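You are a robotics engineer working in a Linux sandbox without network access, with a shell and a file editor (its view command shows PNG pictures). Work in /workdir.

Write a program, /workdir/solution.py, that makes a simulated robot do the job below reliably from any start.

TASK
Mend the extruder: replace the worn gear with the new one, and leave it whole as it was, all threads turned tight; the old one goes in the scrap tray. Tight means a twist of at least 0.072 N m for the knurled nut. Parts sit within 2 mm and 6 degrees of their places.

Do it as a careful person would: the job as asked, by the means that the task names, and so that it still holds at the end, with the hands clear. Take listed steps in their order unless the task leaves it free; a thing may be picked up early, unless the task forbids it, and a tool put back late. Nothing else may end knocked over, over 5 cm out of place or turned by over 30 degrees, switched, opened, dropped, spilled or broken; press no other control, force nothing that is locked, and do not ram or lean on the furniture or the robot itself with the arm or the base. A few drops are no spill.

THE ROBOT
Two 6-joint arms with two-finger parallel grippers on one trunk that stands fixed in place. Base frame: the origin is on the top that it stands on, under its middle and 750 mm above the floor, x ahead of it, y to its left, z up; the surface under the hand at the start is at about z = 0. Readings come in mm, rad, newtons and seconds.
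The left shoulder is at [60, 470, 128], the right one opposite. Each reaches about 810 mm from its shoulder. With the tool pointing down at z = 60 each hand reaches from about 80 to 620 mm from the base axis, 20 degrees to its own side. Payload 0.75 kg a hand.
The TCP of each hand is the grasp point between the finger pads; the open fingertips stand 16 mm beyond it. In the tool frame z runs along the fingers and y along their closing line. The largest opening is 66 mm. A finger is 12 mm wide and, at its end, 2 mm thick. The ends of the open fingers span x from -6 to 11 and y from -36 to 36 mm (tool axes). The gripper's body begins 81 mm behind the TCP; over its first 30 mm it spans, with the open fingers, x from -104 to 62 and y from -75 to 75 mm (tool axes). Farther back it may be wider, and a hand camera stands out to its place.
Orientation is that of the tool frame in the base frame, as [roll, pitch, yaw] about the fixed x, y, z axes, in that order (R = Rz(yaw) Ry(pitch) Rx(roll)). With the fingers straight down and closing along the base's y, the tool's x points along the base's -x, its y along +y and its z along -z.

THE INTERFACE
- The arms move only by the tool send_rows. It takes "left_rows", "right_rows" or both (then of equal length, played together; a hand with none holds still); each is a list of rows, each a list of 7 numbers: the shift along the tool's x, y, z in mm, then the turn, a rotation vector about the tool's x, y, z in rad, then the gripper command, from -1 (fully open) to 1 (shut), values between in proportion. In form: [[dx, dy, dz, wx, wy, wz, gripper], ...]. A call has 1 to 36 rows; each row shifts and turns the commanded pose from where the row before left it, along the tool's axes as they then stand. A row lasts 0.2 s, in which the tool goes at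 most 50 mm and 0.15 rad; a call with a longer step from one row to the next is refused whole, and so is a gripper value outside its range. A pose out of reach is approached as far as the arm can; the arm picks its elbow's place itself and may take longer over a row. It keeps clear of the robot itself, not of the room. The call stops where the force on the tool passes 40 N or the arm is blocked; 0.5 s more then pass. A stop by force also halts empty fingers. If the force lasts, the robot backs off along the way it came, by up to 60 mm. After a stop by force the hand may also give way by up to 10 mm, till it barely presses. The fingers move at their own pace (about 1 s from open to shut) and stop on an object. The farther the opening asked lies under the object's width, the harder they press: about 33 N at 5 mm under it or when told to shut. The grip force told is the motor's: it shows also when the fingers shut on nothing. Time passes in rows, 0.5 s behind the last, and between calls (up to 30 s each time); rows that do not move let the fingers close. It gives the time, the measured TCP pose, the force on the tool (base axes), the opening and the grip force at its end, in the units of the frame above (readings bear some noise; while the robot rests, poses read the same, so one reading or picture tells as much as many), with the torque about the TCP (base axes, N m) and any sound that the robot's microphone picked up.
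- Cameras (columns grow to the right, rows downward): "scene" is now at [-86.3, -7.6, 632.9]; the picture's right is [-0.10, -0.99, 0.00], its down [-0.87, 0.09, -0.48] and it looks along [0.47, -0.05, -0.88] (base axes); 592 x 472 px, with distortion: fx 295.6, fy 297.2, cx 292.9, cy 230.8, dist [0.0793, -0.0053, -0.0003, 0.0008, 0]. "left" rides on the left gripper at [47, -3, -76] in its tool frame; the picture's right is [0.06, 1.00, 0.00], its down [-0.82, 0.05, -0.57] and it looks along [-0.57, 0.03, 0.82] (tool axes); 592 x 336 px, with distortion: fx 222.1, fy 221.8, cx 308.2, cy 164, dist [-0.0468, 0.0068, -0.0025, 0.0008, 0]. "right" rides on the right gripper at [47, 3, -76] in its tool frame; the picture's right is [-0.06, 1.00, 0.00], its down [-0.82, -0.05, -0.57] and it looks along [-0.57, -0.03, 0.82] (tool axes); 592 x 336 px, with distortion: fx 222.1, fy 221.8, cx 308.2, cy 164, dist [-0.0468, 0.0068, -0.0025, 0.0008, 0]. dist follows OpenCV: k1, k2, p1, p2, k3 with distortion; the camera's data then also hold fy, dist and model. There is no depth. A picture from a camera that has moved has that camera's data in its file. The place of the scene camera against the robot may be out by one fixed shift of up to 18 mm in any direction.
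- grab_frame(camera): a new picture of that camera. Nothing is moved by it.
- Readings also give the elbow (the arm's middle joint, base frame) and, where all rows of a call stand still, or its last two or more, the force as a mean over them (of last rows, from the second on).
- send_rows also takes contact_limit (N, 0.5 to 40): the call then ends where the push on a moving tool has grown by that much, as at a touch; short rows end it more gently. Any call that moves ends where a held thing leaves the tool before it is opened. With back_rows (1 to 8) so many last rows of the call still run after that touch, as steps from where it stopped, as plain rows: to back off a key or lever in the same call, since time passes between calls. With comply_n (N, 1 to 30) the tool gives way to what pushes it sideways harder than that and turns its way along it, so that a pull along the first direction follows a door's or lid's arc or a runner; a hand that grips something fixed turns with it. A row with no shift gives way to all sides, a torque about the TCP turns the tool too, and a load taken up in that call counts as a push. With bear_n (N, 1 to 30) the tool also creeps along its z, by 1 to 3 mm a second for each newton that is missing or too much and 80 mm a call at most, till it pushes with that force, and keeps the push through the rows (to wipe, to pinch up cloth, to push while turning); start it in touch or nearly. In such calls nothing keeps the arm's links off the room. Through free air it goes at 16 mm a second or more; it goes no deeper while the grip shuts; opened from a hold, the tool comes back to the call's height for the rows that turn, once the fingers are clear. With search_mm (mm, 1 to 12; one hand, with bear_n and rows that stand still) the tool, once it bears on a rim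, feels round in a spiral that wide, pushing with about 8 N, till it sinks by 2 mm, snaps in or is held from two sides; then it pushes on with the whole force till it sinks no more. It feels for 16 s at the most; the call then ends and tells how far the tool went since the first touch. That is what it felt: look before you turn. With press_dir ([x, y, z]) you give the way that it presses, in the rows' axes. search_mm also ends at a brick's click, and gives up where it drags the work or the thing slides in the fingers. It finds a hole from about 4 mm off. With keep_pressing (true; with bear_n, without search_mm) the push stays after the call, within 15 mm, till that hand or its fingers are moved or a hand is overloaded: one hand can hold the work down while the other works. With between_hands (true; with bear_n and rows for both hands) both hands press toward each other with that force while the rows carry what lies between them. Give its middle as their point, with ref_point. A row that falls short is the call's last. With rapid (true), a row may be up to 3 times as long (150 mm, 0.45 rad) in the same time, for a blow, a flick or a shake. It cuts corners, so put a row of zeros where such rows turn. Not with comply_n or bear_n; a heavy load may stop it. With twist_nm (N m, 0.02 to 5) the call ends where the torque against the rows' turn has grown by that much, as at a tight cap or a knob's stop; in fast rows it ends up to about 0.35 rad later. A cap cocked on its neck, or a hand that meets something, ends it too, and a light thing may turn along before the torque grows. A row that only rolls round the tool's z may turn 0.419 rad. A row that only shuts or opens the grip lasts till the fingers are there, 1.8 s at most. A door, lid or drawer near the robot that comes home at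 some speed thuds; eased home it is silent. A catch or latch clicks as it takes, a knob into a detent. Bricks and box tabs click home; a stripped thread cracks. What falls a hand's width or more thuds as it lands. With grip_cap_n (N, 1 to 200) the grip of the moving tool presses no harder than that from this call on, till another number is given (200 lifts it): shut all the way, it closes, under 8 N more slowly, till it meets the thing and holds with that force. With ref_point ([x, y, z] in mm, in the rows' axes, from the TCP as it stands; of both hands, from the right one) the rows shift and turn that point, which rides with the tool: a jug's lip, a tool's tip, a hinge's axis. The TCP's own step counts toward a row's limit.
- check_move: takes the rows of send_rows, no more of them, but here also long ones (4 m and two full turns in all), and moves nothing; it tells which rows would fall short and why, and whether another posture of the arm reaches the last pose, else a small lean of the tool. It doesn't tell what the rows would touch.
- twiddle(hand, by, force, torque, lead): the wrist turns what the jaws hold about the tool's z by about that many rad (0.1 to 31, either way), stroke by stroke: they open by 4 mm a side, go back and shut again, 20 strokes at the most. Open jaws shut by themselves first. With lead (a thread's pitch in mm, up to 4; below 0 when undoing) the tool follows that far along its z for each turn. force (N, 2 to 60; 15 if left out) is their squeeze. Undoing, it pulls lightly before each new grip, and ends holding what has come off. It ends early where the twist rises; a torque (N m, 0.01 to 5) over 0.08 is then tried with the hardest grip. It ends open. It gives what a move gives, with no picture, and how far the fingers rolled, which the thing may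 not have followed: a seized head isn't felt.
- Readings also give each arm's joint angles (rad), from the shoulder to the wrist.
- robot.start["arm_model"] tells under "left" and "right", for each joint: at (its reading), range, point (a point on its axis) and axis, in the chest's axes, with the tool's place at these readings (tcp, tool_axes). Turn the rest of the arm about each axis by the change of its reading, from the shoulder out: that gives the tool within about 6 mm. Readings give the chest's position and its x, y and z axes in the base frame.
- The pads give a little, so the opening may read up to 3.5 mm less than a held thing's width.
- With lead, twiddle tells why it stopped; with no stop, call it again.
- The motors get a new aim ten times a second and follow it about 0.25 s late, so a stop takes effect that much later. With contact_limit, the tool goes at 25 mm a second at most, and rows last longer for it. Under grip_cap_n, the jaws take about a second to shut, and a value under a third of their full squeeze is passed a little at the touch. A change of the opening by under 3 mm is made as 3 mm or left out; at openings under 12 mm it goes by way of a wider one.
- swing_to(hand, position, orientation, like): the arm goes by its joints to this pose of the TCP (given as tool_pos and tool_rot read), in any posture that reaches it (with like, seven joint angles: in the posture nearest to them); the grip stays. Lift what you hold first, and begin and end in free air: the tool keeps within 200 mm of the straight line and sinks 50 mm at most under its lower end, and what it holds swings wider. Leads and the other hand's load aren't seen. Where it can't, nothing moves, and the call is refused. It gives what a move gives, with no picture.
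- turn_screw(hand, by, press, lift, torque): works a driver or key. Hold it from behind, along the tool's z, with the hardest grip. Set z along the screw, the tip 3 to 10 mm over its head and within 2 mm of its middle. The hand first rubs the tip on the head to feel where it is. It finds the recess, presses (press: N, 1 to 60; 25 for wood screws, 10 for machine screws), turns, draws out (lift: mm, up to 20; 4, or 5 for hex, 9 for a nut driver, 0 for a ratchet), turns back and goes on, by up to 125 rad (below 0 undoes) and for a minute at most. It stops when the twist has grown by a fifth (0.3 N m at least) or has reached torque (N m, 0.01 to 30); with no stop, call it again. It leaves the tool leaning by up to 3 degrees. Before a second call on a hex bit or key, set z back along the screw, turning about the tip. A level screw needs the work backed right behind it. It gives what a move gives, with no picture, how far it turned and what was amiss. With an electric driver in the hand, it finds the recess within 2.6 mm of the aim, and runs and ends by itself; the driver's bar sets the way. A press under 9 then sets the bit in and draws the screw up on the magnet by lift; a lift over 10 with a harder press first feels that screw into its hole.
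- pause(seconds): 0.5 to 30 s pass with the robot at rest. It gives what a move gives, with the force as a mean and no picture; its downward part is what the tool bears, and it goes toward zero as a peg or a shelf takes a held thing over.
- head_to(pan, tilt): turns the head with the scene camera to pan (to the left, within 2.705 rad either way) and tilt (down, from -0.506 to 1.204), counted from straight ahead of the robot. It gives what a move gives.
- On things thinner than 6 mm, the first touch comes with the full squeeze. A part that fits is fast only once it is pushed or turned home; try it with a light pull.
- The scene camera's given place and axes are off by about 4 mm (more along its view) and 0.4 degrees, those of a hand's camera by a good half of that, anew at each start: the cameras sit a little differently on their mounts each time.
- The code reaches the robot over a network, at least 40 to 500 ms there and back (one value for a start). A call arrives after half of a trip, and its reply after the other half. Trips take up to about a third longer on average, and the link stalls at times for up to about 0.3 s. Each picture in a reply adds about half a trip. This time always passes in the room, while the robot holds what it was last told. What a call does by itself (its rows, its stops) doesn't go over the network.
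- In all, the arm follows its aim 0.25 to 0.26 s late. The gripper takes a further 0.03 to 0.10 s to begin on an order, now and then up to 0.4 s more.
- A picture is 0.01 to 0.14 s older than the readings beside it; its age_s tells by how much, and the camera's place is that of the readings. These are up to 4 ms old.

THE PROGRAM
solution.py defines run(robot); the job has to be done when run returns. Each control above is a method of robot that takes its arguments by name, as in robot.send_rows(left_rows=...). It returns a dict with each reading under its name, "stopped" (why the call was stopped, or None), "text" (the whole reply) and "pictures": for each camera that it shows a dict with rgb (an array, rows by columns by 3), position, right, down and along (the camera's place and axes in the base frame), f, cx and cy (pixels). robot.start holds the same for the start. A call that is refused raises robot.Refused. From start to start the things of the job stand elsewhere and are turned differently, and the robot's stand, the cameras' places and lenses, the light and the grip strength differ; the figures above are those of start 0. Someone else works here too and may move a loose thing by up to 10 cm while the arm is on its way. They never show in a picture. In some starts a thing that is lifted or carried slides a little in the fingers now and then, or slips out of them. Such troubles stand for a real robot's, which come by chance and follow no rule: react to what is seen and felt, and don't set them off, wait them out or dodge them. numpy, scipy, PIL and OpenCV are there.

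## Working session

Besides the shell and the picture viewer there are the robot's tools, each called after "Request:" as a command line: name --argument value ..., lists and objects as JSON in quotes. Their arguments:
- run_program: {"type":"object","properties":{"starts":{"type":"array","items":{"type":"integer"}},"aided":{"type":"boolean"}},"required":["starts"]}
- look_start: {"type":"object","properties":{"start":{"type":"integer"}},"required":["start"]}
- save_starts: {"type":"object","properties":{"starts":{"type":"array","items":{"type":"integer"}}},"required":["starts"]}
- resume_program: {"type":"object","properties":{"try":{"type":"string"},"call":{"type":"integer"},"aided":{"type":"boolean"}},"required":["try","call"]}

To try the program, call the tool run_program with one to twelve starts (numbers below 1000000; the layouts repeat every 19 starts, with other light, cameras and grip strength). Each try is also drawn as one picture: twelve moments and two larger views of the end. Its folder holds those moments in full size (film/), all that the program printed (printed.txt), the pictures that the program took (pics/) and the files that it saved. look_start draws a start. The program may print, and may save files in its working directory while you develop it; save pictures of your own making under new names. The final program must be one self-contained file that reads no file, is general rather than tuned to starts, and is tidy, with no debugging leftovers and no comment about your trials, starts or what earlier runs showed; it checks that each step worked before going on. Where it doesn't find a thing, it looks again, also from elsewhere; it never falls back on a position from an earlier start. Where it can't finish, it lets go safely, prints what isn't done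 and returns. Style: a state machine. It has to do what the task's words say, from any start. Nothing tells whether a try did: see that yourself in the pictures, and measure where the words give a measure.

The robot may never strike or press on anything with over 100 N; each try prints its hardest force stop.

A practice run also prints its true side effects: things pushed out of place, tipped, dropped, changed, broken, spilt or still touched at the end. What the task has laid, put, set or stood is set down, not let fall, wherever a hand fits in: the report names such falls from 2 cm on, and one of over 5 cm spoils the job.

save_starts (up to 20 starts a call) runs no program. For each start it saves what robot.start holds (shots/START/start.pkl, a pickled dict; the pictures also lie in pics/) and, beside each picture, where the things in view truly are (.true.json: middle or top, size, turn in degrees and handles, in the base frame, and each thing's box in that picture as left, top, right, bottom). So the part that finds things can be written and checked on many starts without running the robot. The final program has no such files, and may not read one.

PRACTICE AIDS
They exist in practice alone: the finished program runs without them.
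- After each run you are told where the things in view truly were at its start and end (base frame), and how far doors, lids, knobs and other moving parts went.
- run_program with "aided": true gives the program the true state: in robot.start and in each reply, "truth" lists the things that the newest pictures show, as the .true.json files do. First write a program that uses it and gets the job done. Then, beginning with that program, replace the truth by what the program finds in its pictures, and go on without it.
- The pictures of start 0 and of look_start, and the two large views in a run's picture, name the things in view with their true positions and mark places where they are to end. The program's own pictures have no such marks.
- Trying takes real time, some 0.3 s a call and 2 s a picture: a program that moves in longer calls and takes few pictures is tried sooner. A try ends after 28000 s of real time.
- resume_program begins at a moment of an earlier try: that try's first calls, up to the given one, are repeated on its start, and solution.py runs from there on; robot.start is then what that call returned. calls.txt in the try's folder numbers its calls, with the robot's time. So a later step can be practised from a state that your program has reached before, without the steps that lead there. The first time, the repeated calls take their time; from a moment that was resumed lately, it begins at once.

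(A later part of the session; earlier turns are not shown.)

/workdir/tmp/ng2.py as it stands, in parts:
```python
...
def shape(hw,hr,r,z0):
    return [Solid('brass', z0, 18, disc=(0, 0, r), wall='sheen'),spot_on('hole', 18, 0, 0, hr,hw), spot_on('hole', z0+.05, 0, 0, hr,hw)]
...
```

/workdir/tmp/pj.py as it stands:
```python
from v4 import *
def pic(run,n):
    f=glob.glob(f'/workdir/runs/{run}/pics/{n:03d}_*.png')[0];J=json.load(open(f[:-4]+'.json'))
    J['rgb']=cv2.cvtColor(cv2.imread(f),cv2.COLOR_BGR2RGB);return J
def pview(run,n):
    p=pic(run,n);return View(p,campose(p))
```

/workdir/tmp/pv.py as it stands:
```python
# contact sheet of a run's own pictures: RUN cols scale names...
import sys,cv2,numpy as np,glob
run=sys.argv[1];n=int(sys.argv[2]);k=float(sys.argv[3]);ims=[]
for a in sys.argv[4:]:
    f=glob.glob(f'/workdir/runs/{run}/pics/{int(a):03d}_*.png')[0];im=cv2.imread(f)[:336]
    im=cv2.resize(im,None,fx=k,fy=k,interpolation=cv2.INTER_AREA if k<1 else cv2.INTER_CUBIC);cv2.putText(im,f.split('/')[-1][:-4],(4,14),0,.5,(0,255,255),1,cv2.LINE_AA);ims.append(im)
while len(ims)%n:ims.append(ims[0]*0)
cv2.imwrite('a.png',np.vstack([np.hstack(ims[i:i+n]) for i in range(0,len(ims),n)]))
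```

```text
truly, at the end (base frame, mm): extruder middle [133.0, -174.0, 46.0], turned -95.0 degrees; extruder cover middle [132.0, -174.0, 77.0], turned -94.0 degrees; knurled nut middle [119.0, -157.0, 89.0], turned 102.0 degrees; knurled nut middle [147.0, -191.0, 89.0], turned 127.0 degrees; worn gear middle [197.0, 183.0, 13.0], turned -129.0 degrees; scrap top [198.0, 183.0, 4.0], turned -72.0 degrees; battery cell middle [220.0, 325.0, 9.0], turned 0.0 degrees; battery cell middle [210.0, 290.0, 9.0], turned 0.0 degrees; soldering iron middle [325.0, -440.0, 39.0], turned -90.0 degrees; pasted board middle [225.0, 400.0, 6.0], turned -86.0 degrees; leaflet middle [376.0, -215.0, 169.0], turned -90.0 degrees; soldering iron cord middle [306.0, -378.0, 6.0]; test fan middle [319.0, 240.0, 42.0], turned to 0.0 degrees (shut 0.0, open 360.0); iron rest middle [300.0, -440.0, 24.0], turned -90.0 degrees; cell charger test button middle [330.0, 440.0, 25.0], slid to -0.0 (shut 0.0, open 3.0); bench power supply volts dial middle [399.0, 272.0, 75.0], turned to 0.0 degrees (shut 0.0, open 180.0)
truly, parts that move: cell charger test button slides from 0 (shut) to 3 (open) mm: -0 at the start, -0 to -0 on the way, -0 at the end; bench power supply volts dial turns from 0 (shut) to 180 (open) degrees: 0 at the start, 0 to 0 on the way, 0 at the end; reflow hot plate start button slides from 0 (shut) to 3 (open) mm: -0 at the start, -0 to -0 on the way, -0 at the end; bench power supply power switch turns from -7 (shut) to 7 (open) degrees: -7 at the start, -7 to -7 on the way, -7 at the end; test fan turns from 0 (shut) to 360 (open) degrees: 0 at the start, 0 to 0 on the way, 0 at the end; bench power supply output button slides from 0 (shut) to 3 (open) mm: -0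 at the start, -0 to -0 on the way, -0 at the end; insert press knob slides from 0 (shut) to 75 (open) mm: -0 at the start, -0 to -0 on the way, -0 at the end; fume extractor power switch turns from -7 (shut) to 7 (open) degrees: -7 at the start, -7 to -7 on the way, -7 at the end
Trouble in take_off_cover: the cover has slipped out
Trouble in rescue: there is no free place for the cover
Trouble in recover: there is no free place for the cover
Trouble in recover: there is no free place for the cover
Trouble in recover: there is no free place for the cover
Trouble in recover: there is no free place for the cover
Trouble in recover: there is no free place for the cover
Trouble in recover: there is no free place for the cover
Trouble in recover: the cover has slipped out
Trouble in fit_nut: the knurled nut does not go on

start 152: the program ran to its end; ended at 1363 s after 859 calls; force stops 0; side effects: none; picture: runs/061_start152/film.png
truly, at the start (base frame, mm): extruder middle [163.0, -225.0, 46.0], turned -91.0 degrees; extruder cover middle [163.0, -225.0, 77.0], turned -91.0 degrees; new gear middle [226.0, 12.0, 13.0], turned -88.0 degrees; knurled nut middle [148.0, -209.0, 89.0], turned -91.0 degrees; knurled nut middle [178.0, -240.0, 89.0], turned -91.0 degrees; scrap top [205.0, 134.0, 4.0], turned -99.0 degrees; leaflet middle [376.0, -265.0, 169.0], turned -90.0 degrees; cell charger test button middle [330.0, 390.0, 25.0], slid to -0.0 (shut 0.0, open 3.0); cell charger middle [400.0, 390.0, 17.0], turned -90.0 degrees; soldering iron cord middle [306.0, -428.0, 6.0]; soldering iron middle [325.0, -490.0, 39.0], turned -90.0 degrees; rough bracket middle [220.0, 470.0, 21.0], turned -90.0 degrees; bench power supply volts dial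 middle [399.0, 222.0, 75.0], turned to 0.0 degrees (shut 0.0, open 180.0); insert press knob middle [416.0, -20.0, 230.0], slid to -0.0 (shut 0.0, open 75.0); iron rest middle [300.0, -490.0, 24.0], turned -90.0 degrees; bench power supply power switch middle [403.0, 240.0, 28.0], turned to -7.0 degrees (shut -7.0, open 7.0)
truly, at the end (base frame, mm): extruder middle [167.0, -226.0, 46.0], turned -95.0 degrees; extruder cover middle [167.0, -226.0, 77.0], turned -93.0 degrees; knurled nut middle [153.0, -210.0, 89.0], turned -5.0 degrees; knurled nut middle [181.0, -243.0, 89.0], turned -101.0 degrees; worn gear middle [204.0, 133.0, 13.0], turned 35.0 degrees; scrap top [205.0, 134.0, 4.0], turned -99.0 degrees; pasted board middle [225.0, 350.0, 6.0], turned -86.0 degrees; battery cell middle [220.0, 275.0, 9.0], turned 0.0 degrees; leaflet middle [376.0, -265.0, 169.0], turned -90.0 degrees; battery cell middle [210.0, 240.0, 9.0], turned 0.0 degrees; cell charger test button middle [330.0, 390.0, 25.0], slid to -0.0 (shut 0.0, open 3.0); rough bracket middle [220.0, 470.0, 21.0], turned -90.0 degrees; soldering iron cord middle [306.0, -428.0, 6.0]; soldering iron middle [325.0, -490.0, 39.0], turned -90.0 degrees; test fan middle [319.0, 190.0, 42.0], turned to 0.0 degrees (shut 0.0, open 360.0); iron rest middle [300.0, -490.0, 24.0], turned -90.0 degrees
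truly, parts that move: cell charger test button slides from 0 (shut) to 3 (open) mm: -0 at the start, -0 to -0 on the way, -0 at the end; bench power supply volts dial turns from 0 (shut) to 180 (open) degrees: 0 at the start, 0 to 0 on the way, 0 at the end; insert press knob slides from 0 (shut) to 75 (open) mm: -0 at the start, -0 to -0 on the way, -0 at the end; bench power supply power switch turns from -7 (shut) to 7 (open) degrees: -7 at the start, -7 to -7 on the way, -7 at the end; test fan turns from 0 (shut) to 360 (open) degrees: 0 at the start, 0 to 0 on the way, 0 at the end; bench power supply output button slides from 0 (shut) to 3 (open) mm: -0 at the start, -0 to -0 on the way, -0 at the end; heat insert press power switch turns from -7 (shut) to 7 (open) degrees: -7 at the start, -7 to -7 on the way, -7 at the end; reflow hot plate start button slides from 0 (shut) to 3 (open) mm: -0 at the start, -0 to -0 on the way, -0 at the end

start 153: the program ran to its end; ended at 1520 s after 1007 calls; force stops 0; side effects: none; picture: runs/061_start153/film.png
truly, at the start (base frame, mm): extruder middle [201.0, -206.0, 46.0], turned -53.0 degrees; extruder cover middle [201.0, -206.0, 77.0], turned -53.0 degrees; new gear middle [211.0, 49.0, 13.0], turned -80.0 degrees; knurled nut middle [180.0, -204.0, 89.0], turned -53.0 degrees; knurled nut middle [223.0, -209.0, 89.0], turned -53.0 degrees; scrap top [214.0, 175.0, 4.0], turned -76.0 degrees; leaflet middle [376.0, -215.0, 169.0], turned -90.0 degrees; cell charger test button middle [330.0, 440.0, 25.0], slid to -0.0 (shut 0.0, open 3.0); soldering iron middle [325.0, -440.0, 39.0], turned -90.0 degrees; cell charger middle [400.0, 440.0, 17.0], turned -90.0 degrees; bench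 power supply volts dial middle [399.0, 272.0, 75.0], turned to 0.0 degrees (shut 0.0, open 180.0); soldering iron cord middle [306.0, -378.0, 6.0]; iron rest middle [300.0, -440.0, 24.0], turned -90.0 degrees; reflow hot plate start button middle [252.0, 575.0, 28.0], slid to -0.0 (shut 0.0, open 3.0); bench power supply power switch middle [403.0, 290.0, 28.0], turned to -7.0 degrees (shut -7.0, open 7.0); rough bracket middle [220.0, 520.0, 21.0], turned -90.0 degrees
truly, at the end (base frame, mm): extruder middle [198.0, -214.0, 46.0], turned -53.0 degrees; extruder cover middle [197.0, -214.0, 77.0], turned -52.0 degrees; new gear middle [198.0, -214.0, 63.0], turned -40.0 degrees; knurled nut middle [176.0, -211.0, 89.0], turned 40.0 degrees; knurled nut middle [219.0, -217.0, 89.0], turned -33.0 degrees; worn gear middle [213.0, 173.0, 13.0], turned 86.0 degrees; scrap top [214.0, 175.0, 4.0], turned -76.0 degrees; battery cell middle [220.0, 325.0, 9.0], turned 0.0 degrees; battery cell middle [210.0, 290.0, 9.0], turned 0.0 degrees; soldering iron middle [325.0, -440.0, 39.0], turned -90.0 degrees; pasted board middle [225.0, 400.0, 6.0], turned -86.0 degrees; leaflet middle [376.0, -215.0, 169.0], turned -90.0 degrees; soldering iron cord middle [306.0, -378.0, 6.0]; test fan middle [319.0, 240.0, 42.0], turned to 0.0 degrees (shut 0.0, open 360.0); iron rest middle [300.0, -440.0, 24.0], turned -90.0 degrees; cell charger test button middle [330.0, 440.0, 25.0], slid to -0.0 (shut 0.0, open 3.0)
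truly, parts that move: cell charger test button slides from 0 (shut) to 3 (open) mm: -0 at the start, -0 to -0 on the way, -0 at the end; bench power supply volts dial turns from 0 (shut) to 180 (open) degrees: 0 at the start, 0 to 0 on the way, 0 at the end; reflow hot plate start button slides from 0 (shut) to 3 (open) mm: -0 at the start, -0 to -0 on the way, -0 at the end; bench power supply power switch turns from -7 (shut) to 7 (open) degrees: -7 at the start, -7 to -7 on the way, -7 at the end; test fan turns from 0 (shut) to 360 (open) degrees: 0 at the start, 0 to 0 on the way, 0 at the end; bench power supply output button slides from 0 (shut) to 3 (open) mm: -0 at the start, -0 to -0 on the way, -0 at the end; insert press knob slides from 0 (shut) to 75 (open) mm: -0 at the start, -0 to -0 on the way, -0 at the end; heat insert press power switch turns from -7 (shut) to 7 (open) degrees: -7 at the start, -7 to -7 on the way, -7 at the end
Trouble in fit_cover: the cover has slipped out

start 154: the program ran to its end; ended at 1509 s after 1070 calls; force stops 0; side effects: none; picture: runs/061_start154/film.png
truly, at the start (base frame, mm): extruder middle [178.0, -190.0, 46.0], turned -140.0 degrees; extruder cover middle [178.0, -190.0, 77.0], turned -140.0 degrees; new gear middle [188.0, 47.0, 13.0], turned -83.0 degrees; knurled nut middle [180.0, -168.0, 89.0], turned -140.0 degrees; knurled nut middle [177.0, -211.0, 89.0], turned -140.0 degrees; scrap top [207.0, 167.0, 4.0], turned -89.0 degrees; cell charger test button middle [330.0, 440.0, 25.0], slid to -0.0 (shut 0.0, open 3.0); cell charger middle [400.0, 440.0, 17.0], turned -90.0 degrees; bench power supply volts dial middle [399.0, 272.0, 75.0], turned to 0.0 degrees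 (shut 0.0, open 180.0); reflow hot plate start button middle [252.0, 575.0, 28.0], slid to -0.0 (shut 0.0, open 3.0); bench power supply power switch middle [403.0, 290.0, 28.0], turned to -7.0 degrees (shut -7.0, open 7.0); rough bracket middle [220.0, 520.0, 21.0], turned -90.0 degrees; leaflet middle [376.0, -215.0, 169.0], turned -90.0 degrees; pasted board middle [225.0, 400.0, 6.0], turned -86.0 degrees; test fan middle [319.0, 240.0, 42.0], turned to 0.0 degrees (shut 0.0, open 360.0); bench power supply output button middle [405.0, 198.0, 85.0], slid to -0.0 (shut 0.0, open 3.0)
truly, at the end (base frame, mm): extruder middle [180.0, -193.0, 46.0], turned -148.0 degrees; extruder cover middle [180.0, -193.0, 77.0], turned -148.0 degrees; knurled nut middle [185.0, -172.0, 89.0], turned -73.0 degrees; knurled nut middle [175.0, -215.0, 89.0], turned 104.0 degrees; worn gear middle [204.0, 186.0, 13.0], turned 0.0 degrees; scrap top [209.0, 187.0, 4.0], turned -88.0 degrees; battery cell middle [220.0, 325.0, 9.0], turned 0.0 degrees; battery cell middle [210.0, 290.0, 9.0], turned 0.0 degrees; soldering iron middle [325.0, -440.0, 39.0], turned -90.0 degrees; pasted board middle [225.0, 400.0, 6.0], turned -86.0 degrees; soldering iron cord middle [306.0, -378.0, 6.0]; test fan middle [319.0, 240.0, 42.0], turned to 0.0 degrees (shut 0.0, open 360.0); leaflet middle [376.0, -215.0, 169.0], turned -90.0 degrees; iron rest middle [300.0, -440.0, 24.0], turned -90.0 degrees; scrap tray middle [209.0, 187.0, 10.0], turned -88.0 degrees; cell charger test button middle [330.0, 440.0, 25.0], slid to -0.0 (shut 0.0, open 3.0)
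truly, parts that move: cell charger test button slides from 0 (shut) to 3 (open) mm: -0 at the start, -0 to -0 on the way, -0 at the end; bench power supply volts dial turns from 0 (shut) to 180 (open) degrees: 0 at the start, 0 to 0 on the way, 0 at the end; reflow hot plate start button slides from 0 (shut) to 3 (open) mm: -0 at the start, -0 to -0 on the way, -0 at the end; bench power supply power switch turns from -7 (shut) to 7 (open) degrees: -7 at the start, -7 to -7 on the way, -7 at the end; test fan turns from 0 (shut) to 360 (open) degrees: 0 at the start, 0 to 0 on the way, 0 at the end; bench power supply output button slides from 0 (shut) to 3 (open) mm: -0 at the start, -0 to -0 on the way, -0 at the end; insert press knob slides from 0 (shut) to 75 (open) mm: -0 at the start, -0 to -0 on the way, -0 at the end
Trouble in scrap_gear: the worn gear has slipped out
Trouble in fit_nut: the knurled nut is not where it was

start 155: the program ran to its end; ended at 2351 s after 1594 calls; force stops 0; side effects: none; picture: runs/061_start155/film.png
truly, at the start (base frame, mm): extruder middle [251.0, -205.0, 46.0], turned -88.0 degrees; extruder cover middle [251.0, -205.0, 77.0], turned -88.0 degrees; new gear middle [210.0, 122.0, 13.0], turned -82.0 degrees; knurled nut middle [235.0, -190.0, 89.0], turned -88.0 degrees; knurled nut middle [267.0, -220.0, 89.0], turned -88.0 degrees; worn gear middle [251.0, -205.0, 63.0], turned -88.0 degrees; scrap top [206.0, 264.0, 4.0], turned -73.0 degrees; insert press knob middle [416.0, 130.0, 230.0], slid to -0.0 (shut 0.0, open 75.0); leaflet middle [376.0, -115.0, 169.0], turned -90.0 degrees; spares tray middle [218.0, 68.0, 5.0], turned -82.0 degrees; soldering iron middle [325.0, -340.0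, 39.0], turned -90.0 degrees; soldering station power switch middle [457.0, -322.0, 68.0], turned to -7.0 degrees (shut -7.0, open 7.0); iron rest middle [300.0, -340.0, 24.0], turned -90.0 degrees; soldering iron cord middle [306.0, -278.0, 6.0]; tip cleaner middle [440.0, -450.0, 20.0], turned -90.0 degrees; bench power supply output button middle [405.0, 298.0, 85.0], slid to -0.0 (shut 0.0, open 3.0)
truly, at the end (base frame, mm): extruder middle [256.0, -207.0, 46.0], turned -86.0 degrees; extruder cover middle [256.0, -206.0, 77.0], turned -85.0 degrees; knurled nut middle [239.0, -192.0, 89.0], turned 24.0 degrees; knurled nut middle [273.0, -221.0, 89.0], turned 94.0 degrees; worn gear middle [206.0, 263.0, 13.0], turned -134.0 degrees; scrap top [206.0, 264.0, 4.0], turned -73.0 degrees; soldering iron middle [325.0, -340.0, 39.0], turned -90.0 degrees; battery cell middle [210.0, 390.0, 9.0], turned 0.0 degrees; test fan middle [319.0, 340.0, 42.0], turned to 0.0 degrees (shut 0.0, open 360.0); scrap tray middle [206.0, 264.0, 10.0], turned -73.0 degrees; battery cell middle [220.0, 425.0, 9.0], turned 0.0 degrees; iron rest middle [300.0, -340.0, 24.0], turned -90.0 degrees; soldering iron cord middle [306.0, -278.0, 6.0]; bench power supply volts dial middle [399.0, 372.0, 75.0], turned to 0.0 degrees (shut 0.0, open 180.0); bench power supply output button middle [405.0, 298.0, 85.0], slid to -0.0 (shut 0.0, open 3.0); pasted board middle [225.0, 500.0, 6.0], turned -86.0 degrees
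truly, parts that move: insert press knob slides from 0 (shut) to 75 (open) mm: -0 at the start, -0 to -0 on the way, -0 at the end; soldering station power switch turns from -7 (shut) to 7 (open) degrees: -7 at the start, -7 to -7 on the way, -7 at the end; bench power supply output button slides from 0 (shut) to 3 (open) mm: -0 at the start, -0 to -0 on the way, -0 at the end; test fan turns from 0 (shut) to 360 (open) degrees: 0 at the start, 0 to 0 on the way, 0 at the end; bench power supply volts dial turns from 0 (shut) to 180 (open) degrees: 0 at the start, 0 to 0 on the way, 0 at the end; bench power supply power switch turns from -7 (shut) to 7 (open) degrees: -7 at the start, -7 to -7 on the way, -7 at the end; heat insert press power switch turns from -7 (shut) to 7 (open) degrees: -7 at the start, -7 to -7 on the way, -7 at the end; fume extractor power switch turns from -7 (shut) to 7 (open) degrees: -7 at the start, -7 to -7 on the way, -7 at the end
Trouble in take_off_cover: the cover has slipped out
Trouble in search: the cover is nowhere to be seen
Trouble in search: the cover is nowhere to be seen

start 156: the program ran to its end; ended at 1618 s after 988 calls; force stops 0; side effects: none; picture: runs/061_start156/film.png
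truly, at the start (base frame, mm): extruder middle [48.0, -234.0, 46.0], turned -87.0 degrees; extruder cover middle [48.0, -234.0, 77.0], turned -87.0 degrees; new gear middle [201.0, 40.0, 13.0], turned -103.0 degrees; knurled nut middle [32.0, -219.0, 89.0], turned -87.0 degrees; knurled nut middle [65.0, -248.0, 89.0], turned -87.0 degrees; scrap top [233.0, 211.0, 4.0], turned -88.0 degrees; leaflet middle [376.0, -215.0, 169.0], turned -90.0 degrees; soldering iron middle [325.0, -440.0, 39.0], turned -90.0 degrees; cell charger test button middle [330.0, 440.0, 25.0], slid to -0.0 (shut 0.0, open 3.0); cell charger middle [400.0, 440.0, 17.0], turned -90.0 degrees; soldering iron cord middle [306.0, -378.0, 6.0]; bench power supply volts dial middle [399.0, 272.0, 75.0], turned to 0.0 degrees (shut 0.0, open 180.0); iron rest middle [300.0, -440.0, 24.0], turned -90.0 degrees; reflow hot plate start button middle [252.0, 575.0, 28.0], slid to -0.0 (shut 0.0, open 3.0); bench power supply power switch middle [403.0, 290.0, 28.0], turned to -7.0 degrees (shut -7.0, open 7.0); rough bracket middle [220.0, 520.0, 21.0], turned -90.0 degrees
truly, at the end (base frame, mm): extruder middle [53.0, -233.0, 46.0], turned -92.0 degrees; extruder cover middle [53.0, -233.0, 77.0], turned -92.0 degrees; knurled nut middle [38.0, -217.0, 89.0], turned -162.0 degrees; knurled nut middle [68.0, -249.0, 89.0], turned 145.0 degrees; worn gear middle [226.0, 210.0, 13.0], turned 81.0 degrees; scrap top [234.0, 211.0, 4.0], turned -88.0 degrees; battery cell middle [220.0, 325.0, 9.0], turned 0.0 degrees; battery cell middle [210.0, 290.0, 9.0], turned 0.0 degrees; pasted board middle [225.0, 400.0, 6.0], turned -86.0 degrees; soldering iron middle [325.0, -440.0, 39.0], turned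 -90.0 degrees; leaflet middle [376.0, -215.0, 169.0], turned -90.0 degrees; soldering iron cord middle [306.0, -378.0, 6.0]; test fan middle [319.0, 240.0, 42.0], turned to 0.0 degrees (shut 0.0, open 360.0); scrap tray middle [234.0, 211.0, 10.0], turned -88.0 degrees; iron rest middle [300.0, -440.0, 24.0], turned -90.0 degrees; cell charger test button middle [330.0, 440.0, 25.0], slid to -0.0 (shut 0.0, open 3.0)
truly, parts that move: cell charger test button slides from 0 (shut) to 3 (open) mm: -0 at the start, -0 to -0 on the way, -0 at the end; bench power supply volts dial turns from 0 (shut) to 180 (open) degrees: 0 at the start, 0 to 0 on the way, 0 at the end; reflow hot plate start button slides from 0 (shut) to 3 (open) mm: -0 at the start, -0 to -0 on the way, -0 at the end; bench power supply power switch turns from -7 (shut) to 7 (open) degrees: -7 at the start, -7 to -7 on the way, -7 at the end; test fan turns from 0 (shut) to 360 (open) degrees: 0 at the start, 0 to 0 on the way, 0 at the end; bench power supply output button slides from 0 (shut) to 3 (open) mm: -0 at the start, -0 to -0 on the way, -0 at the end; insert press knob slides from 0 (shut) to 75 (open) mm: -0 at the start, -0 to -0 on the way, -0 at the end
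Trouble in fit_cover: the cover has slipped out

start 157: the program ran to its end; ended at 1494 s after 942 calls; force stops 0; side effects: none; picture: runs/061_start157/film.png
truly, at the start (base frame, mm): extruder middle [210.0, -201.0, 46.0], turned -134.0 degrees; extruder cover middle [210.0, -201.0, 77.0], turned -134.0 degrees; new gear middle [227.0, 23.0, 13.0], turned -97.0 degrees; knurled nut middle [210.0, -179.0, 89.0], turned -134.0 degrees; knurled nut middle [211.0, -223.0, 89.0], turned -134.0 degrees; scrap top [232.0, 138.0, 4.0], turned -90.0 degrees; soldering station power switch middle [457.0, -422.0, 68.0], turned to -7.0 degrees (shut -7.0, open 7.0); soldering iron middle [325.0, -440.0, 39.0], turned -90.0 degrees; cell charger test button middle [330.0, 440.0, 25.0], slid to -0.0 (shut 0.0, open 3.0); cell charger middle [400.0, 440.0, 17.0], turned -90.0 degrees; leaflet middle [376.0, -215.0, 169.0], turned -90.0 degrees; iron rest middle [300.0, -440.0, 24.0], turned -90.0 degrees; bench power supply volts dial middle [399.0, 272.0, 75.0], turned to 0.0 degrees (shut 0.0, open 180.0); soldering iron cord middle [306.0, -378.0, 6.0]; tip cleaner middle [440.0, -550.0, 20.0], turned -90.0 degrees; reflow hot plate start button middle [252.0, 575.0, 28.0], slid to -0.0 (shut 0.0, open 3.0)
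truly, at the end (base frame, mm): extruder middle [206.0, -205.0, 46.0], turned -123.0 degrees; extruder cover middle [206.0, -205.0, 77.0], turned -123.0 degrees; knurled nut middle [201.0, -184.0, 89.0], turned 147.0 degrees; knurled nut middle [211.0, -227.0, 89.0], turned 147.0 degrees; worn gear middle [225.0, 138.0, 13.0], turned 127.0 degrees; scrap top [232.0, 138.0, 4.0], turned -90.0 degrees; battery cell middle [220.0, 325.0, 9.0], turned 0.0 degrees; battery cell middle [210.0, 290.0, 9.0], turned 0.0 degrees; pasted board middle [225.0, 400.0, 6.0], turned -86.0 degrees; soldering iron middle [325.0, -440.0, 39.0], turned -90.0 degrees; soldering iron cord middle [306.0, -378.0, 6.0]; leaflet middle [376.0, -215.0, 169.0], turned -90.0 degrees; test fan middle [319.0, 240.0, 42.0], turned to 0.0 degrees (shut 0.0, open 360.0); iron rest middle [300.0, -440.0, 24.0], turned -90.0 degrees; bench power supply volts dial middle [399.0, 272.0, 75.0], turned to 0.0 degrees (shut 0.0, open 180.0); rough bracket middle [220.0, 520.0, 21.0], turned -90.0 degrees
truly, parts that move: soldering station power switch turns from -7 (shut) to 7 (open) degrees: -7 at the start, -7 to -7 on the way, -7 at the end; cell charger test button slides from 0 (shut) to 3 (open) mm: -0 at the start, -0 to -0 on the way, -0 at the end; bench power supply volts dial turns from 0 (shut) to 180 (open) degrees: 0 at the start, 0 to 0 on the way, 0 at the end; reflow hot plate start button slides from 0 (shut) to 3 (open) mm: -0 at the start, -0 to -0 on the way, -0 at the end; bench power supply power switch turns from -7 (shut) to 7 (open) degrees: -7 at the start, -7 to -7 on the way, -7 at the end; test fan turns from 0 (shut) to 360 (open) degrees: 0 at the start, 0 to 0 on the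 way, 0 at the end; bench power supply output button slides from 0 (shut) to 3 (open) mm: -0 at the start, -0 to -0 on the way, -0 at the end; insert press knob slides from 0 (shut) to 75 (open) mm: -0 at the start, -0 to -0 on the way, -0 at the end

start 158: the program ran to its end; ended at 1522 s after 1128 calls; force stops 0; side effects: none; picture: runs/061_start158/film.png
truly, at the start (base frame, mm): extruder middle [95.0, -159.0, 46.0], turned -140.0 degrees; extruder cover middle [95.0, -159.0, 77.0], turned -140.0 degrees; new gear middle [234.0, 55.0, 13.0], turned -95.0 degrees; knurled nut middle [97.0, -137.0, 89.0], turned -140.0 degrees; knurled nut middle [93.0, -181.0, 89.0], turned -140.0 degrees; scrap top [181.0, 197.0, 4.0], turned -109.0 degrees; leaflet middle [376.0, -215.0, 169.0], turned -90.0 degrees; soldering iron middle [325.0, -440.0, 39.0], turned -90.0 degrees; cell charger test button middle [330.0, 440.0, 25.0], slid to -0.0 (shut 0.0, open 3.0); cell charger middle [400.0, 440.0, 17.0], turned -90.0 degrees; soldering iron cord middle [306.0, -378.0, 6.0]; iron rest middle [300.0, -440.0, 24.0], turned -90.0 degrees; bench power supply volts dial middle [399.0, 272.0, 75.0], turned to 0.0 degrees (shut 0.0, open 180.0); reflow hot plate start button middle [252.0, 575.0, 28.0], slid to -0.0 (shut 0.0, open 3.0); bench power supply power switch middle [403.0, 290.0, 28.0], turned to -7.0 degrees (shut -7.0, open 7.0); rough bracket middle [220.0, 520.0, 21.0], turned -90.0 degrees
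truly, at the end (base frame, mm): extruder middle [93.0, -153.0, 46.0], turned -144.0 degrees; extruder cover middle [93.0, -153.0, 77.0], turned -143.0 degrees; new gear middle [93.0, -153.0, 63.0], turned -61.0 degrees; knurled nut middle [96.0, -131.0, 89.0], turned 26.0 degrees; knurled nut middle [89.0, -175.0, 89.0], turned -108.0 degrees; worn gear middle [180.0, 196.0, 13.0], turned 2.0 degrees; scrap top [182.0, 196.0, 4.0], turned -109.0 degrees; battery cell middle [220.0, 325.0, 9.0], turned 0.0 degrees; battery cell middle [210.0, 290.0, 9.0], turned 0.0 degrees; pasted board middle [225.0, 400.0, 6.0], turned -86.0 degrees; soldering iron middle [325.0, -440.0, 39.0], turned -90.0 degrees; test fan middle [319.0, 240.0, 42.0], turned to 0.0 degrees (shut 0.0, open 360.0); soldering iron cord middle [306.0, -378.0, 6.0]; leaflet middle [376.0, -215.0, 169.0], turned -90.0 degrees; cell charger test button middle [330.0, 440.0, 25.0], slid to -0.0 (shut 0.0, open 3.0); scrap tray middle [182.0, 196.0, 10.0], turned -109.0 degrees
truly, parts that move: cell charger test button slides from 0 (shut) to 3 (open) mm: -0 at the start, -0 to -0 on the way, -0 at the end; bench power supply volts dial turns from 0 (shut) to 180 (open) degrees: 0 at the start, 0 to 0 on the way, 0 at the end; reflow hot plate start button slides from 0 (shut) to 3 (open) mm: -0 at the start, -0 to -0 on the way, -0 at the end; bench power supply power switch turns from -7 (shut) to 7 (open) degrees: -7 at the start, -7 to -7 on the way, -7 at the end; test fan turns from 0 (shut) to 360 (open) degrees: 0 at the start, 0 to 0 on the way, 0 at the end; bench power supply output button slides from 0 (shut) to 3 (open) mm: -0 at the start, -0 to -0 on the way, -0 at the end; insert press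 knob slides from 0 (shut) to 75 (open) mm: -0 at the start, -0 to -0 on the way, -0 at the end
Trouble in take_off_gear: the worn gear does not come off

start 159: the program ran to its end; ended at 1287 s after 907 calls; force stops 0; side effects: none; picture: runs/061_start159/film.png
truly, at the start (base frame, mm): extruder middle [146.0, -182.0, 46.0], turned -36.0 degrees; extruder cover middle [146.0, -182.0, 77.0], turned -36.0 degrees; new gear middle [210.0, 41.0, 13.0], turned -102.0 degrees; knurled nut middle [124.0, -185.0, 89.0], turned -36.0 degrees; knurled nut middle [168.0, -178.0, 89.0], turned -36.0 degrees; scrap top [223.0, 176.0, 4.0], turned -85.0 degrees; leaflet middle [376.0, -215.0, 169.0], turned -90.0 degrees; soldering iron middle [325.0, -440.0, 39.0], turned -90.0 degrees; cell charger test button middle [330.0, 440.0, 25.0], slid to -0.0 (shut 0.0, open 3.0); cell charger middle [400.0, 440.0, 17.0], turned -90.0 degrees; bench power supply volts dial middle [399.0, 272.0, 75.0], turned to 0.0 degrees (shut 0.0, open 180.0); soldering iron cord middle [306.0, -378.0, 6.0]; iron rest middle [300.0, -440.0, 24.0], turned -90.0 degrees; bench power supply power switch middle [403.0, 290.0, 28.0], turned to -7.0 degrees (shut -7.0, open 7.0); reflow hot plate start button middle [252.0, 575.0, 28.0], slid to -0.0 (shut 0.0, open 3.0); rough bracket middle [220.0, 520.0, 21.0], turned -90.0 degrees
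truly, at the end (base frame, mm): extruder middle [143.0, -178.0, 46.0], turned -21.0 degrees; extruder cover middle [143.0, -178.0, 77.0], turned -21.0 degrees; knurled nut middle [123.0, -187.0, 89.0], turned -117.0 degrees; knurled nut middle [163.0, -169.0, 89.0], turned -137.0 degrees; worn gear middle [221.0, 178.0, 13.0], turned -82.0 degrees; scrap top [223.0, 176.0, 4.0], turned -85.0 degrees; battery cell middle [220.0, 325.0, 9.0], turned 0.0 degrees; battery cell middle [210.0, 290.0, 9.0], turned 0.0 degrees; pasted board middle [225.0, 400.0, 6.0], turned -86.0 degrees; soldering iron middle [325.0, -440.0, 39.0], turned -90.0 degrees; test fan middle [319.0, 240.0, 42.0], turned to 0.0 degrees (shut 0.0, open 360.0); soldering iron cord middle [306.0, -378.0, 6.0]; leaflet middle [376.0, -215.0, 169.0], turned -90.0 degrees; iron rest middle [300.0, -440.0, 24.0], turned -90.0 degrees; cell charger test button middle [330.0, 440.0, 25.0], slid to -0.0 (shut 0.0, open 3.0); bench power supply volts dial middle [399.0, 272.0, 75.0], turned to 0.0 degrees (shut 0.0, open 180.0)
truly, parts that move: cell charger test button slides from 0 (shut) to 3 (open) mm: -0 at the start, -0 to -0 on the way, -0 at the end; bench power supply volts dial turns from 0 (shut) to 180 (open) degrees: 0 at the start, 0 to 0 on the way, 0 at the end; bench power supply power switch turns from -7 (shut) to 7 (open) degrees: -7 at the start, -7 to -7 on the way, -7 at the end; reflow hot plate start button slides from 0 (shut) to 3 (open) mm: -0 at the start, -0 to -0 on the way, -0 at the end; test fan turns from 0 (shut) to 360 (open) degrees: 0 at the start, 0 to 0 on the way, 0 at the end; bench power supply output button slides from 0 (shut) to 3 (open) mm: -0 at the start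, -0 to -0 on the way, -0 at the end; insert press knob slides from 0 (shut) to 75 (open) mm: -0 at the start, -0 to -0 on the way, -0 at the end
```

```bash
cd /workdir; cmp solution.py tmp/solution_059.py && echo "solution = 059"; diff tmp/solution_052.py solution.py; cd tmp; python3 proof.py 061
```

```text
solution = 059
530c530
< REACH = 560                                         # from the shoulder's axis, with the fingers down
---
> NEAREST, REACH = 200, 560                           # from the shoulder's axis, with the fingers down
666c666
<         return 170 < apart(p, self.shoulder) < REACH
---
>         return NEAREST < apart(p, self.shoulder) < REACH
743a744,745
>             if 'force' in stop:
>                 self.droop = np.zeros(6)
749a752,759
>     def realign(self):
>         """Gives the last order anew as a pose, since rows that fall a little short are dropped without a word."""
>         T, before = self.chain.tool(self.sent), self.q
>         angles = Rotation.from_matrix(T[:3, :3]).as_euler('xyz')
>         self.read(self.robot.swing_to(hand=self.side, position=T[:3, 3].tolist(), orientation=angles.tolist(),
>                                       like=np.insert(self.q, 2, 0).tolist()))
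>         self.droop = self.droop + self.q - before
> 
1308,1309c1318,1319
<         """Looks at a loose part from close by, and notes its pose."""
<         misses = []
---
>         """Looks at a loose part from close by, and notes its pose. Two views that agree may each be less sure."""
>         shape, misses = part.shape(), []
1314c1324,1326
<             T = surest([view], part.shape(), [(part.pose, 6, LIKE_ENOUGH - 0.2), (part.pose, 25, LIKE_ENOUGH - 0.08)])
---
>             T = surest([view], shape, [(part.pose, 6, LIKE_ENOUGH - 0.2), (part.pose, 25, LIKE_ENOUGH - 0.08)])
>             if T is None and misses:
>                 T = surest([view, *misses], shape, [(part.pose, 25, LIKE_ENOUGH - 0.23)])
1887c1899
<         self.put_down(self.left, [app(self.scrap, [x, y, TRAY_FLOOR]) for x, y in ((0, 0), *square(15, 0))])
---
>         self.put_down(self.left, [app(self.scrap, [0, 0, TRAY_FLOOR]) - [back, 0, 0] for back in range(0, 29, 7)])
1983a1996,1999
>         for arm in self.arms:
>             self.stand_back(arm)
>             with suppress(self.robot.Refused):
>                 arm.realign()
1985d2000
<             self.stand_back(self.left)
```

View /workdir/tmp/a.png

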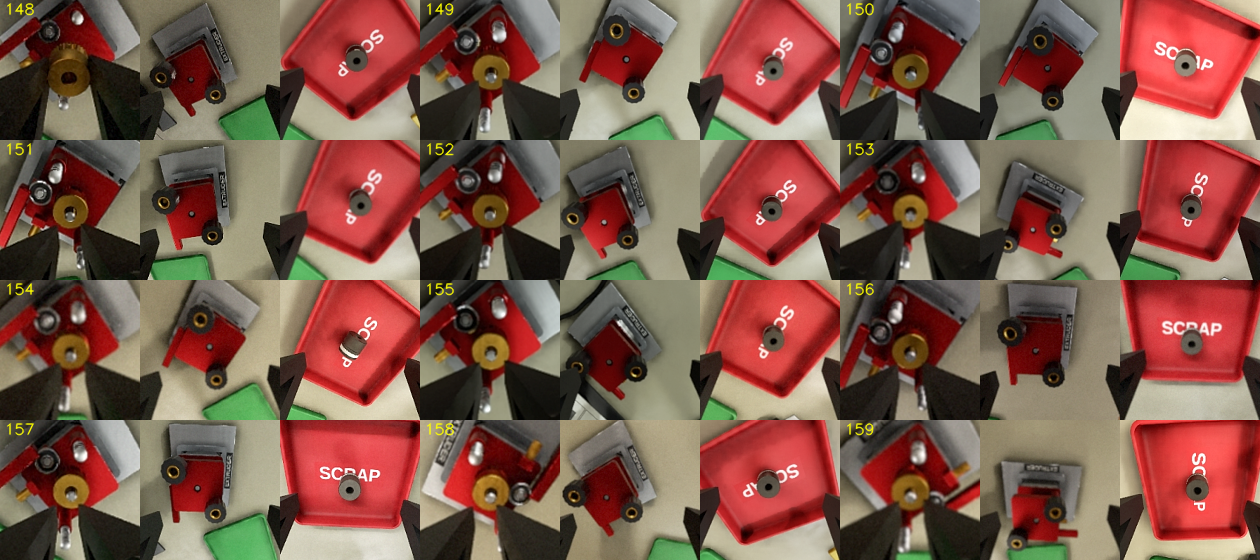

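```bash
cd /workdir/tmp; for s in 148 151 155; do echo $s $(ls ../runs/061_start$s/pics | grep png | sort -n | sed 's/_\(.\).*/\1/' | awk '{n=$0+0; if (n>300 && n<1100) print}' | tr '\n' ' '); done; grep -n "def free_room" -A32 ../src/c_view.py
```

```text
148 301s 305r 317r 330r 341r 353r 366r 378r 393r 408r 422s 426r 450r 464r 466s 471l 497r 532r 549l 562l 566l 580r 595r 599r 621r 640r 657r 675r 693r 719r 721s 725r 740s 743r 746r 749r 752r 757r 772r 776r 816r 844r 864r 869r 902r 917r 920r 931r 941r 963r 975r 988r 1002r 1013r 1023r 1032r 1042r 1054r 1066r 1078r 1088r
151 317r 335r 348s 352r 384r 389s 392r 395r 398r 401r 404s 408r 436r 438s 447r 449s 458r 460s 470r 472s 481r 483s 492r 494s 512r 516s 519r 522r 526r 529r 532r 534s 539l 562r 584r 605r 621l 636l 639l 656r 670r 675r 710r 735r 739r 761r 764r 779r 812r 828r 832r 844r 857r 870r 882r 894r 909r 937r 939s 943r 959s 962r 965r 968r 971r 975r 989r 993r 1008r 1022r 1043r 1052r 1065r 1076r 1086r 1097r
155 310s 314r 326r 336r 347r 361r 372r 383r 398r 414r 428s 432r 464r 468r 471r 475r 479s 482r 485r 488r 491r 494r 497r 500r 505l 508l 511l 514l 517l 521l 524l 527l 531r 534r 537r 541r 544r 547r 550r 553r 556r 559r 563r 566r 569r 572r 575r 578r 581r 584r 587r 591r 595l 598l 602r 605r 608r 612l 617r 621l 624l 627l 630l 633l 636l 639l 643l 646l 649l 652l 655l 658l 670r 675r 678r 681r 685s 688r 691r 694r 697r 700r 703r 706r 710l 713l 717l 720l 723l 726l 729l 732l 736r 739r 742r 746r 749r 752r 755r 758r 761r 764r 767r 770r 773r 776r 780r 783r 786r 789r 792r 795r 799l 802l 806r 809r 812r 817l 821r 825l 828l 831l 834l 837l 840l 843l 846l 850l 853l 856l 859l 862l 874r 878r 881r 884r 887s 891r 908r 921r 923s 928l 953r 986r 1006l 1009l 1024l 1027l 1042s 1046l 1060l 1077r 1080r 1096r
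108:    def free_room(self):
109-        """Points on the bench, how far the bare bench or tray floor runs on round each, and which are on the tray."""
110-        grid = bench_grid(2)
111-        pixels = self.project(grid)
112-        shade = np.log(cv2.GaussianBlur(self.sample(self.rgb, pixels), (0, 0), 1) + 20)
113-        rough = np.hypot(*np.gradient(shade, axis=(0, 1))).max(2)
114-        other = self.like['red'] + self.like['brass'] + self.hidden
115-        bare = (rough < 0.045) & (self.sample(other, pixels) < 0.5) & (shade.max(2) > np.median(shade.max(2)) - 0.6)
116-        room = 2 * cv2.distanceTransform(np.pad(np.uint8(bare), 1), cv2.DIST_L2, 5)[1:-1, 1:-1]
117-        return grid, room, self.sample(self.like['green'], pixels) > 0.5
118-
119-    def is_on_tray(self, p, radius):
120-        a = np.arange(12) * np.pi / 6
121-        ring = p + radius * np.c_[np.cos(a), np.sin(a), 0 * a]
122-        return self.sample(self.like['green'] + self.like['red'], self.project(ring[None])).mean() > 0.5
123-
124-    def roughness(self, T, radius, heights):
125-        """How finely striped the near side of a cylinder is at these heights."""
126-        eye = app(inv(T), self.camera[:3, 3])
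127-        a = np.arctan2(eye[1], eye[0]) + np.linspace(-1, 1, 24)
128-        wall = np.array([np.c_[radius * np.cos(a), radius * np.sin(a), z + 0 * a] for z in heights])
129-        return np.abs(np.diff(np.log(self.sample(self.rgb, self.project(wall, T)).mean((0, 2)) + 5), 2)).mean()
130-
131-    def borders(self, solids, T):
132-        """The model's visible borders between two paints: points, pixels, normals, tints and weights."""
133-        eye = app(inv(T), self.camera[:3, 3])
134-        edges = [solid.edges(eye) for solid in solids]
135-        owner = np.concatenate([[k] * len(points) for k, (points, _) in enumerate(edges)])
136-        P, along = (np.vstack(column) for column in zip(*edges))
137-        rays, pixels = P - eye, self.project(P, T)
138-        distance, across = np.linalg.norm(rays, axis=1), np.cross(along, rays)
139-        weights = np.array([solid.weight for solid in solids])[owner]
140-        column, row = np.clip(pixels, 0, self.size - 1).astype(int).T
```

```bash
cd /workdir/tmp; python3 pv.py 061_start151 4 0.53 384 392 395 398 401 404 408 436 438 447 516 526; cp a.png b.png; python3 pv.py 061_start148 3 0.6 599 640 719 772 776 816; python3 - <<'EOF'
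import cv2,numpy as np
a,b=cv2.imread('b.png'),cv2.imread('a.png');w=max(a.shape[1],b.shape[1])
cv2.imwrite('a.png',np.vstack([np.pad(x,((0,0),(0,w-x.shape[1]),(0,0))) for x in (a,b)]))
EOF
```

```text
(no output)
```

View /workdir/tmp/a.png

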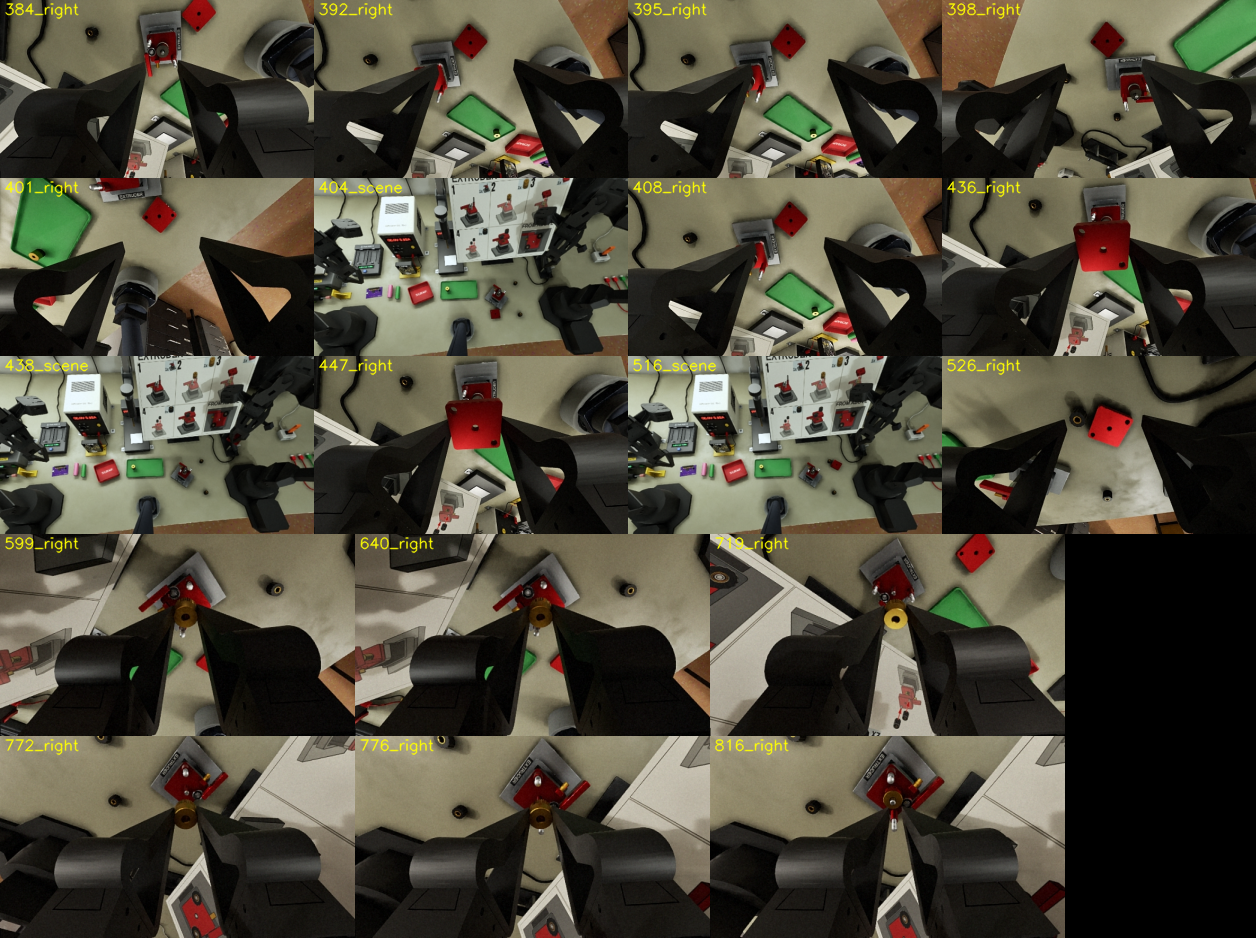

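```bash
cd /workdir/tmp; python3 pv.py 061_start155 3 0.7 464 468 471 482 485 488 670 874 878 881 884 891
```

```text
(no output)
```

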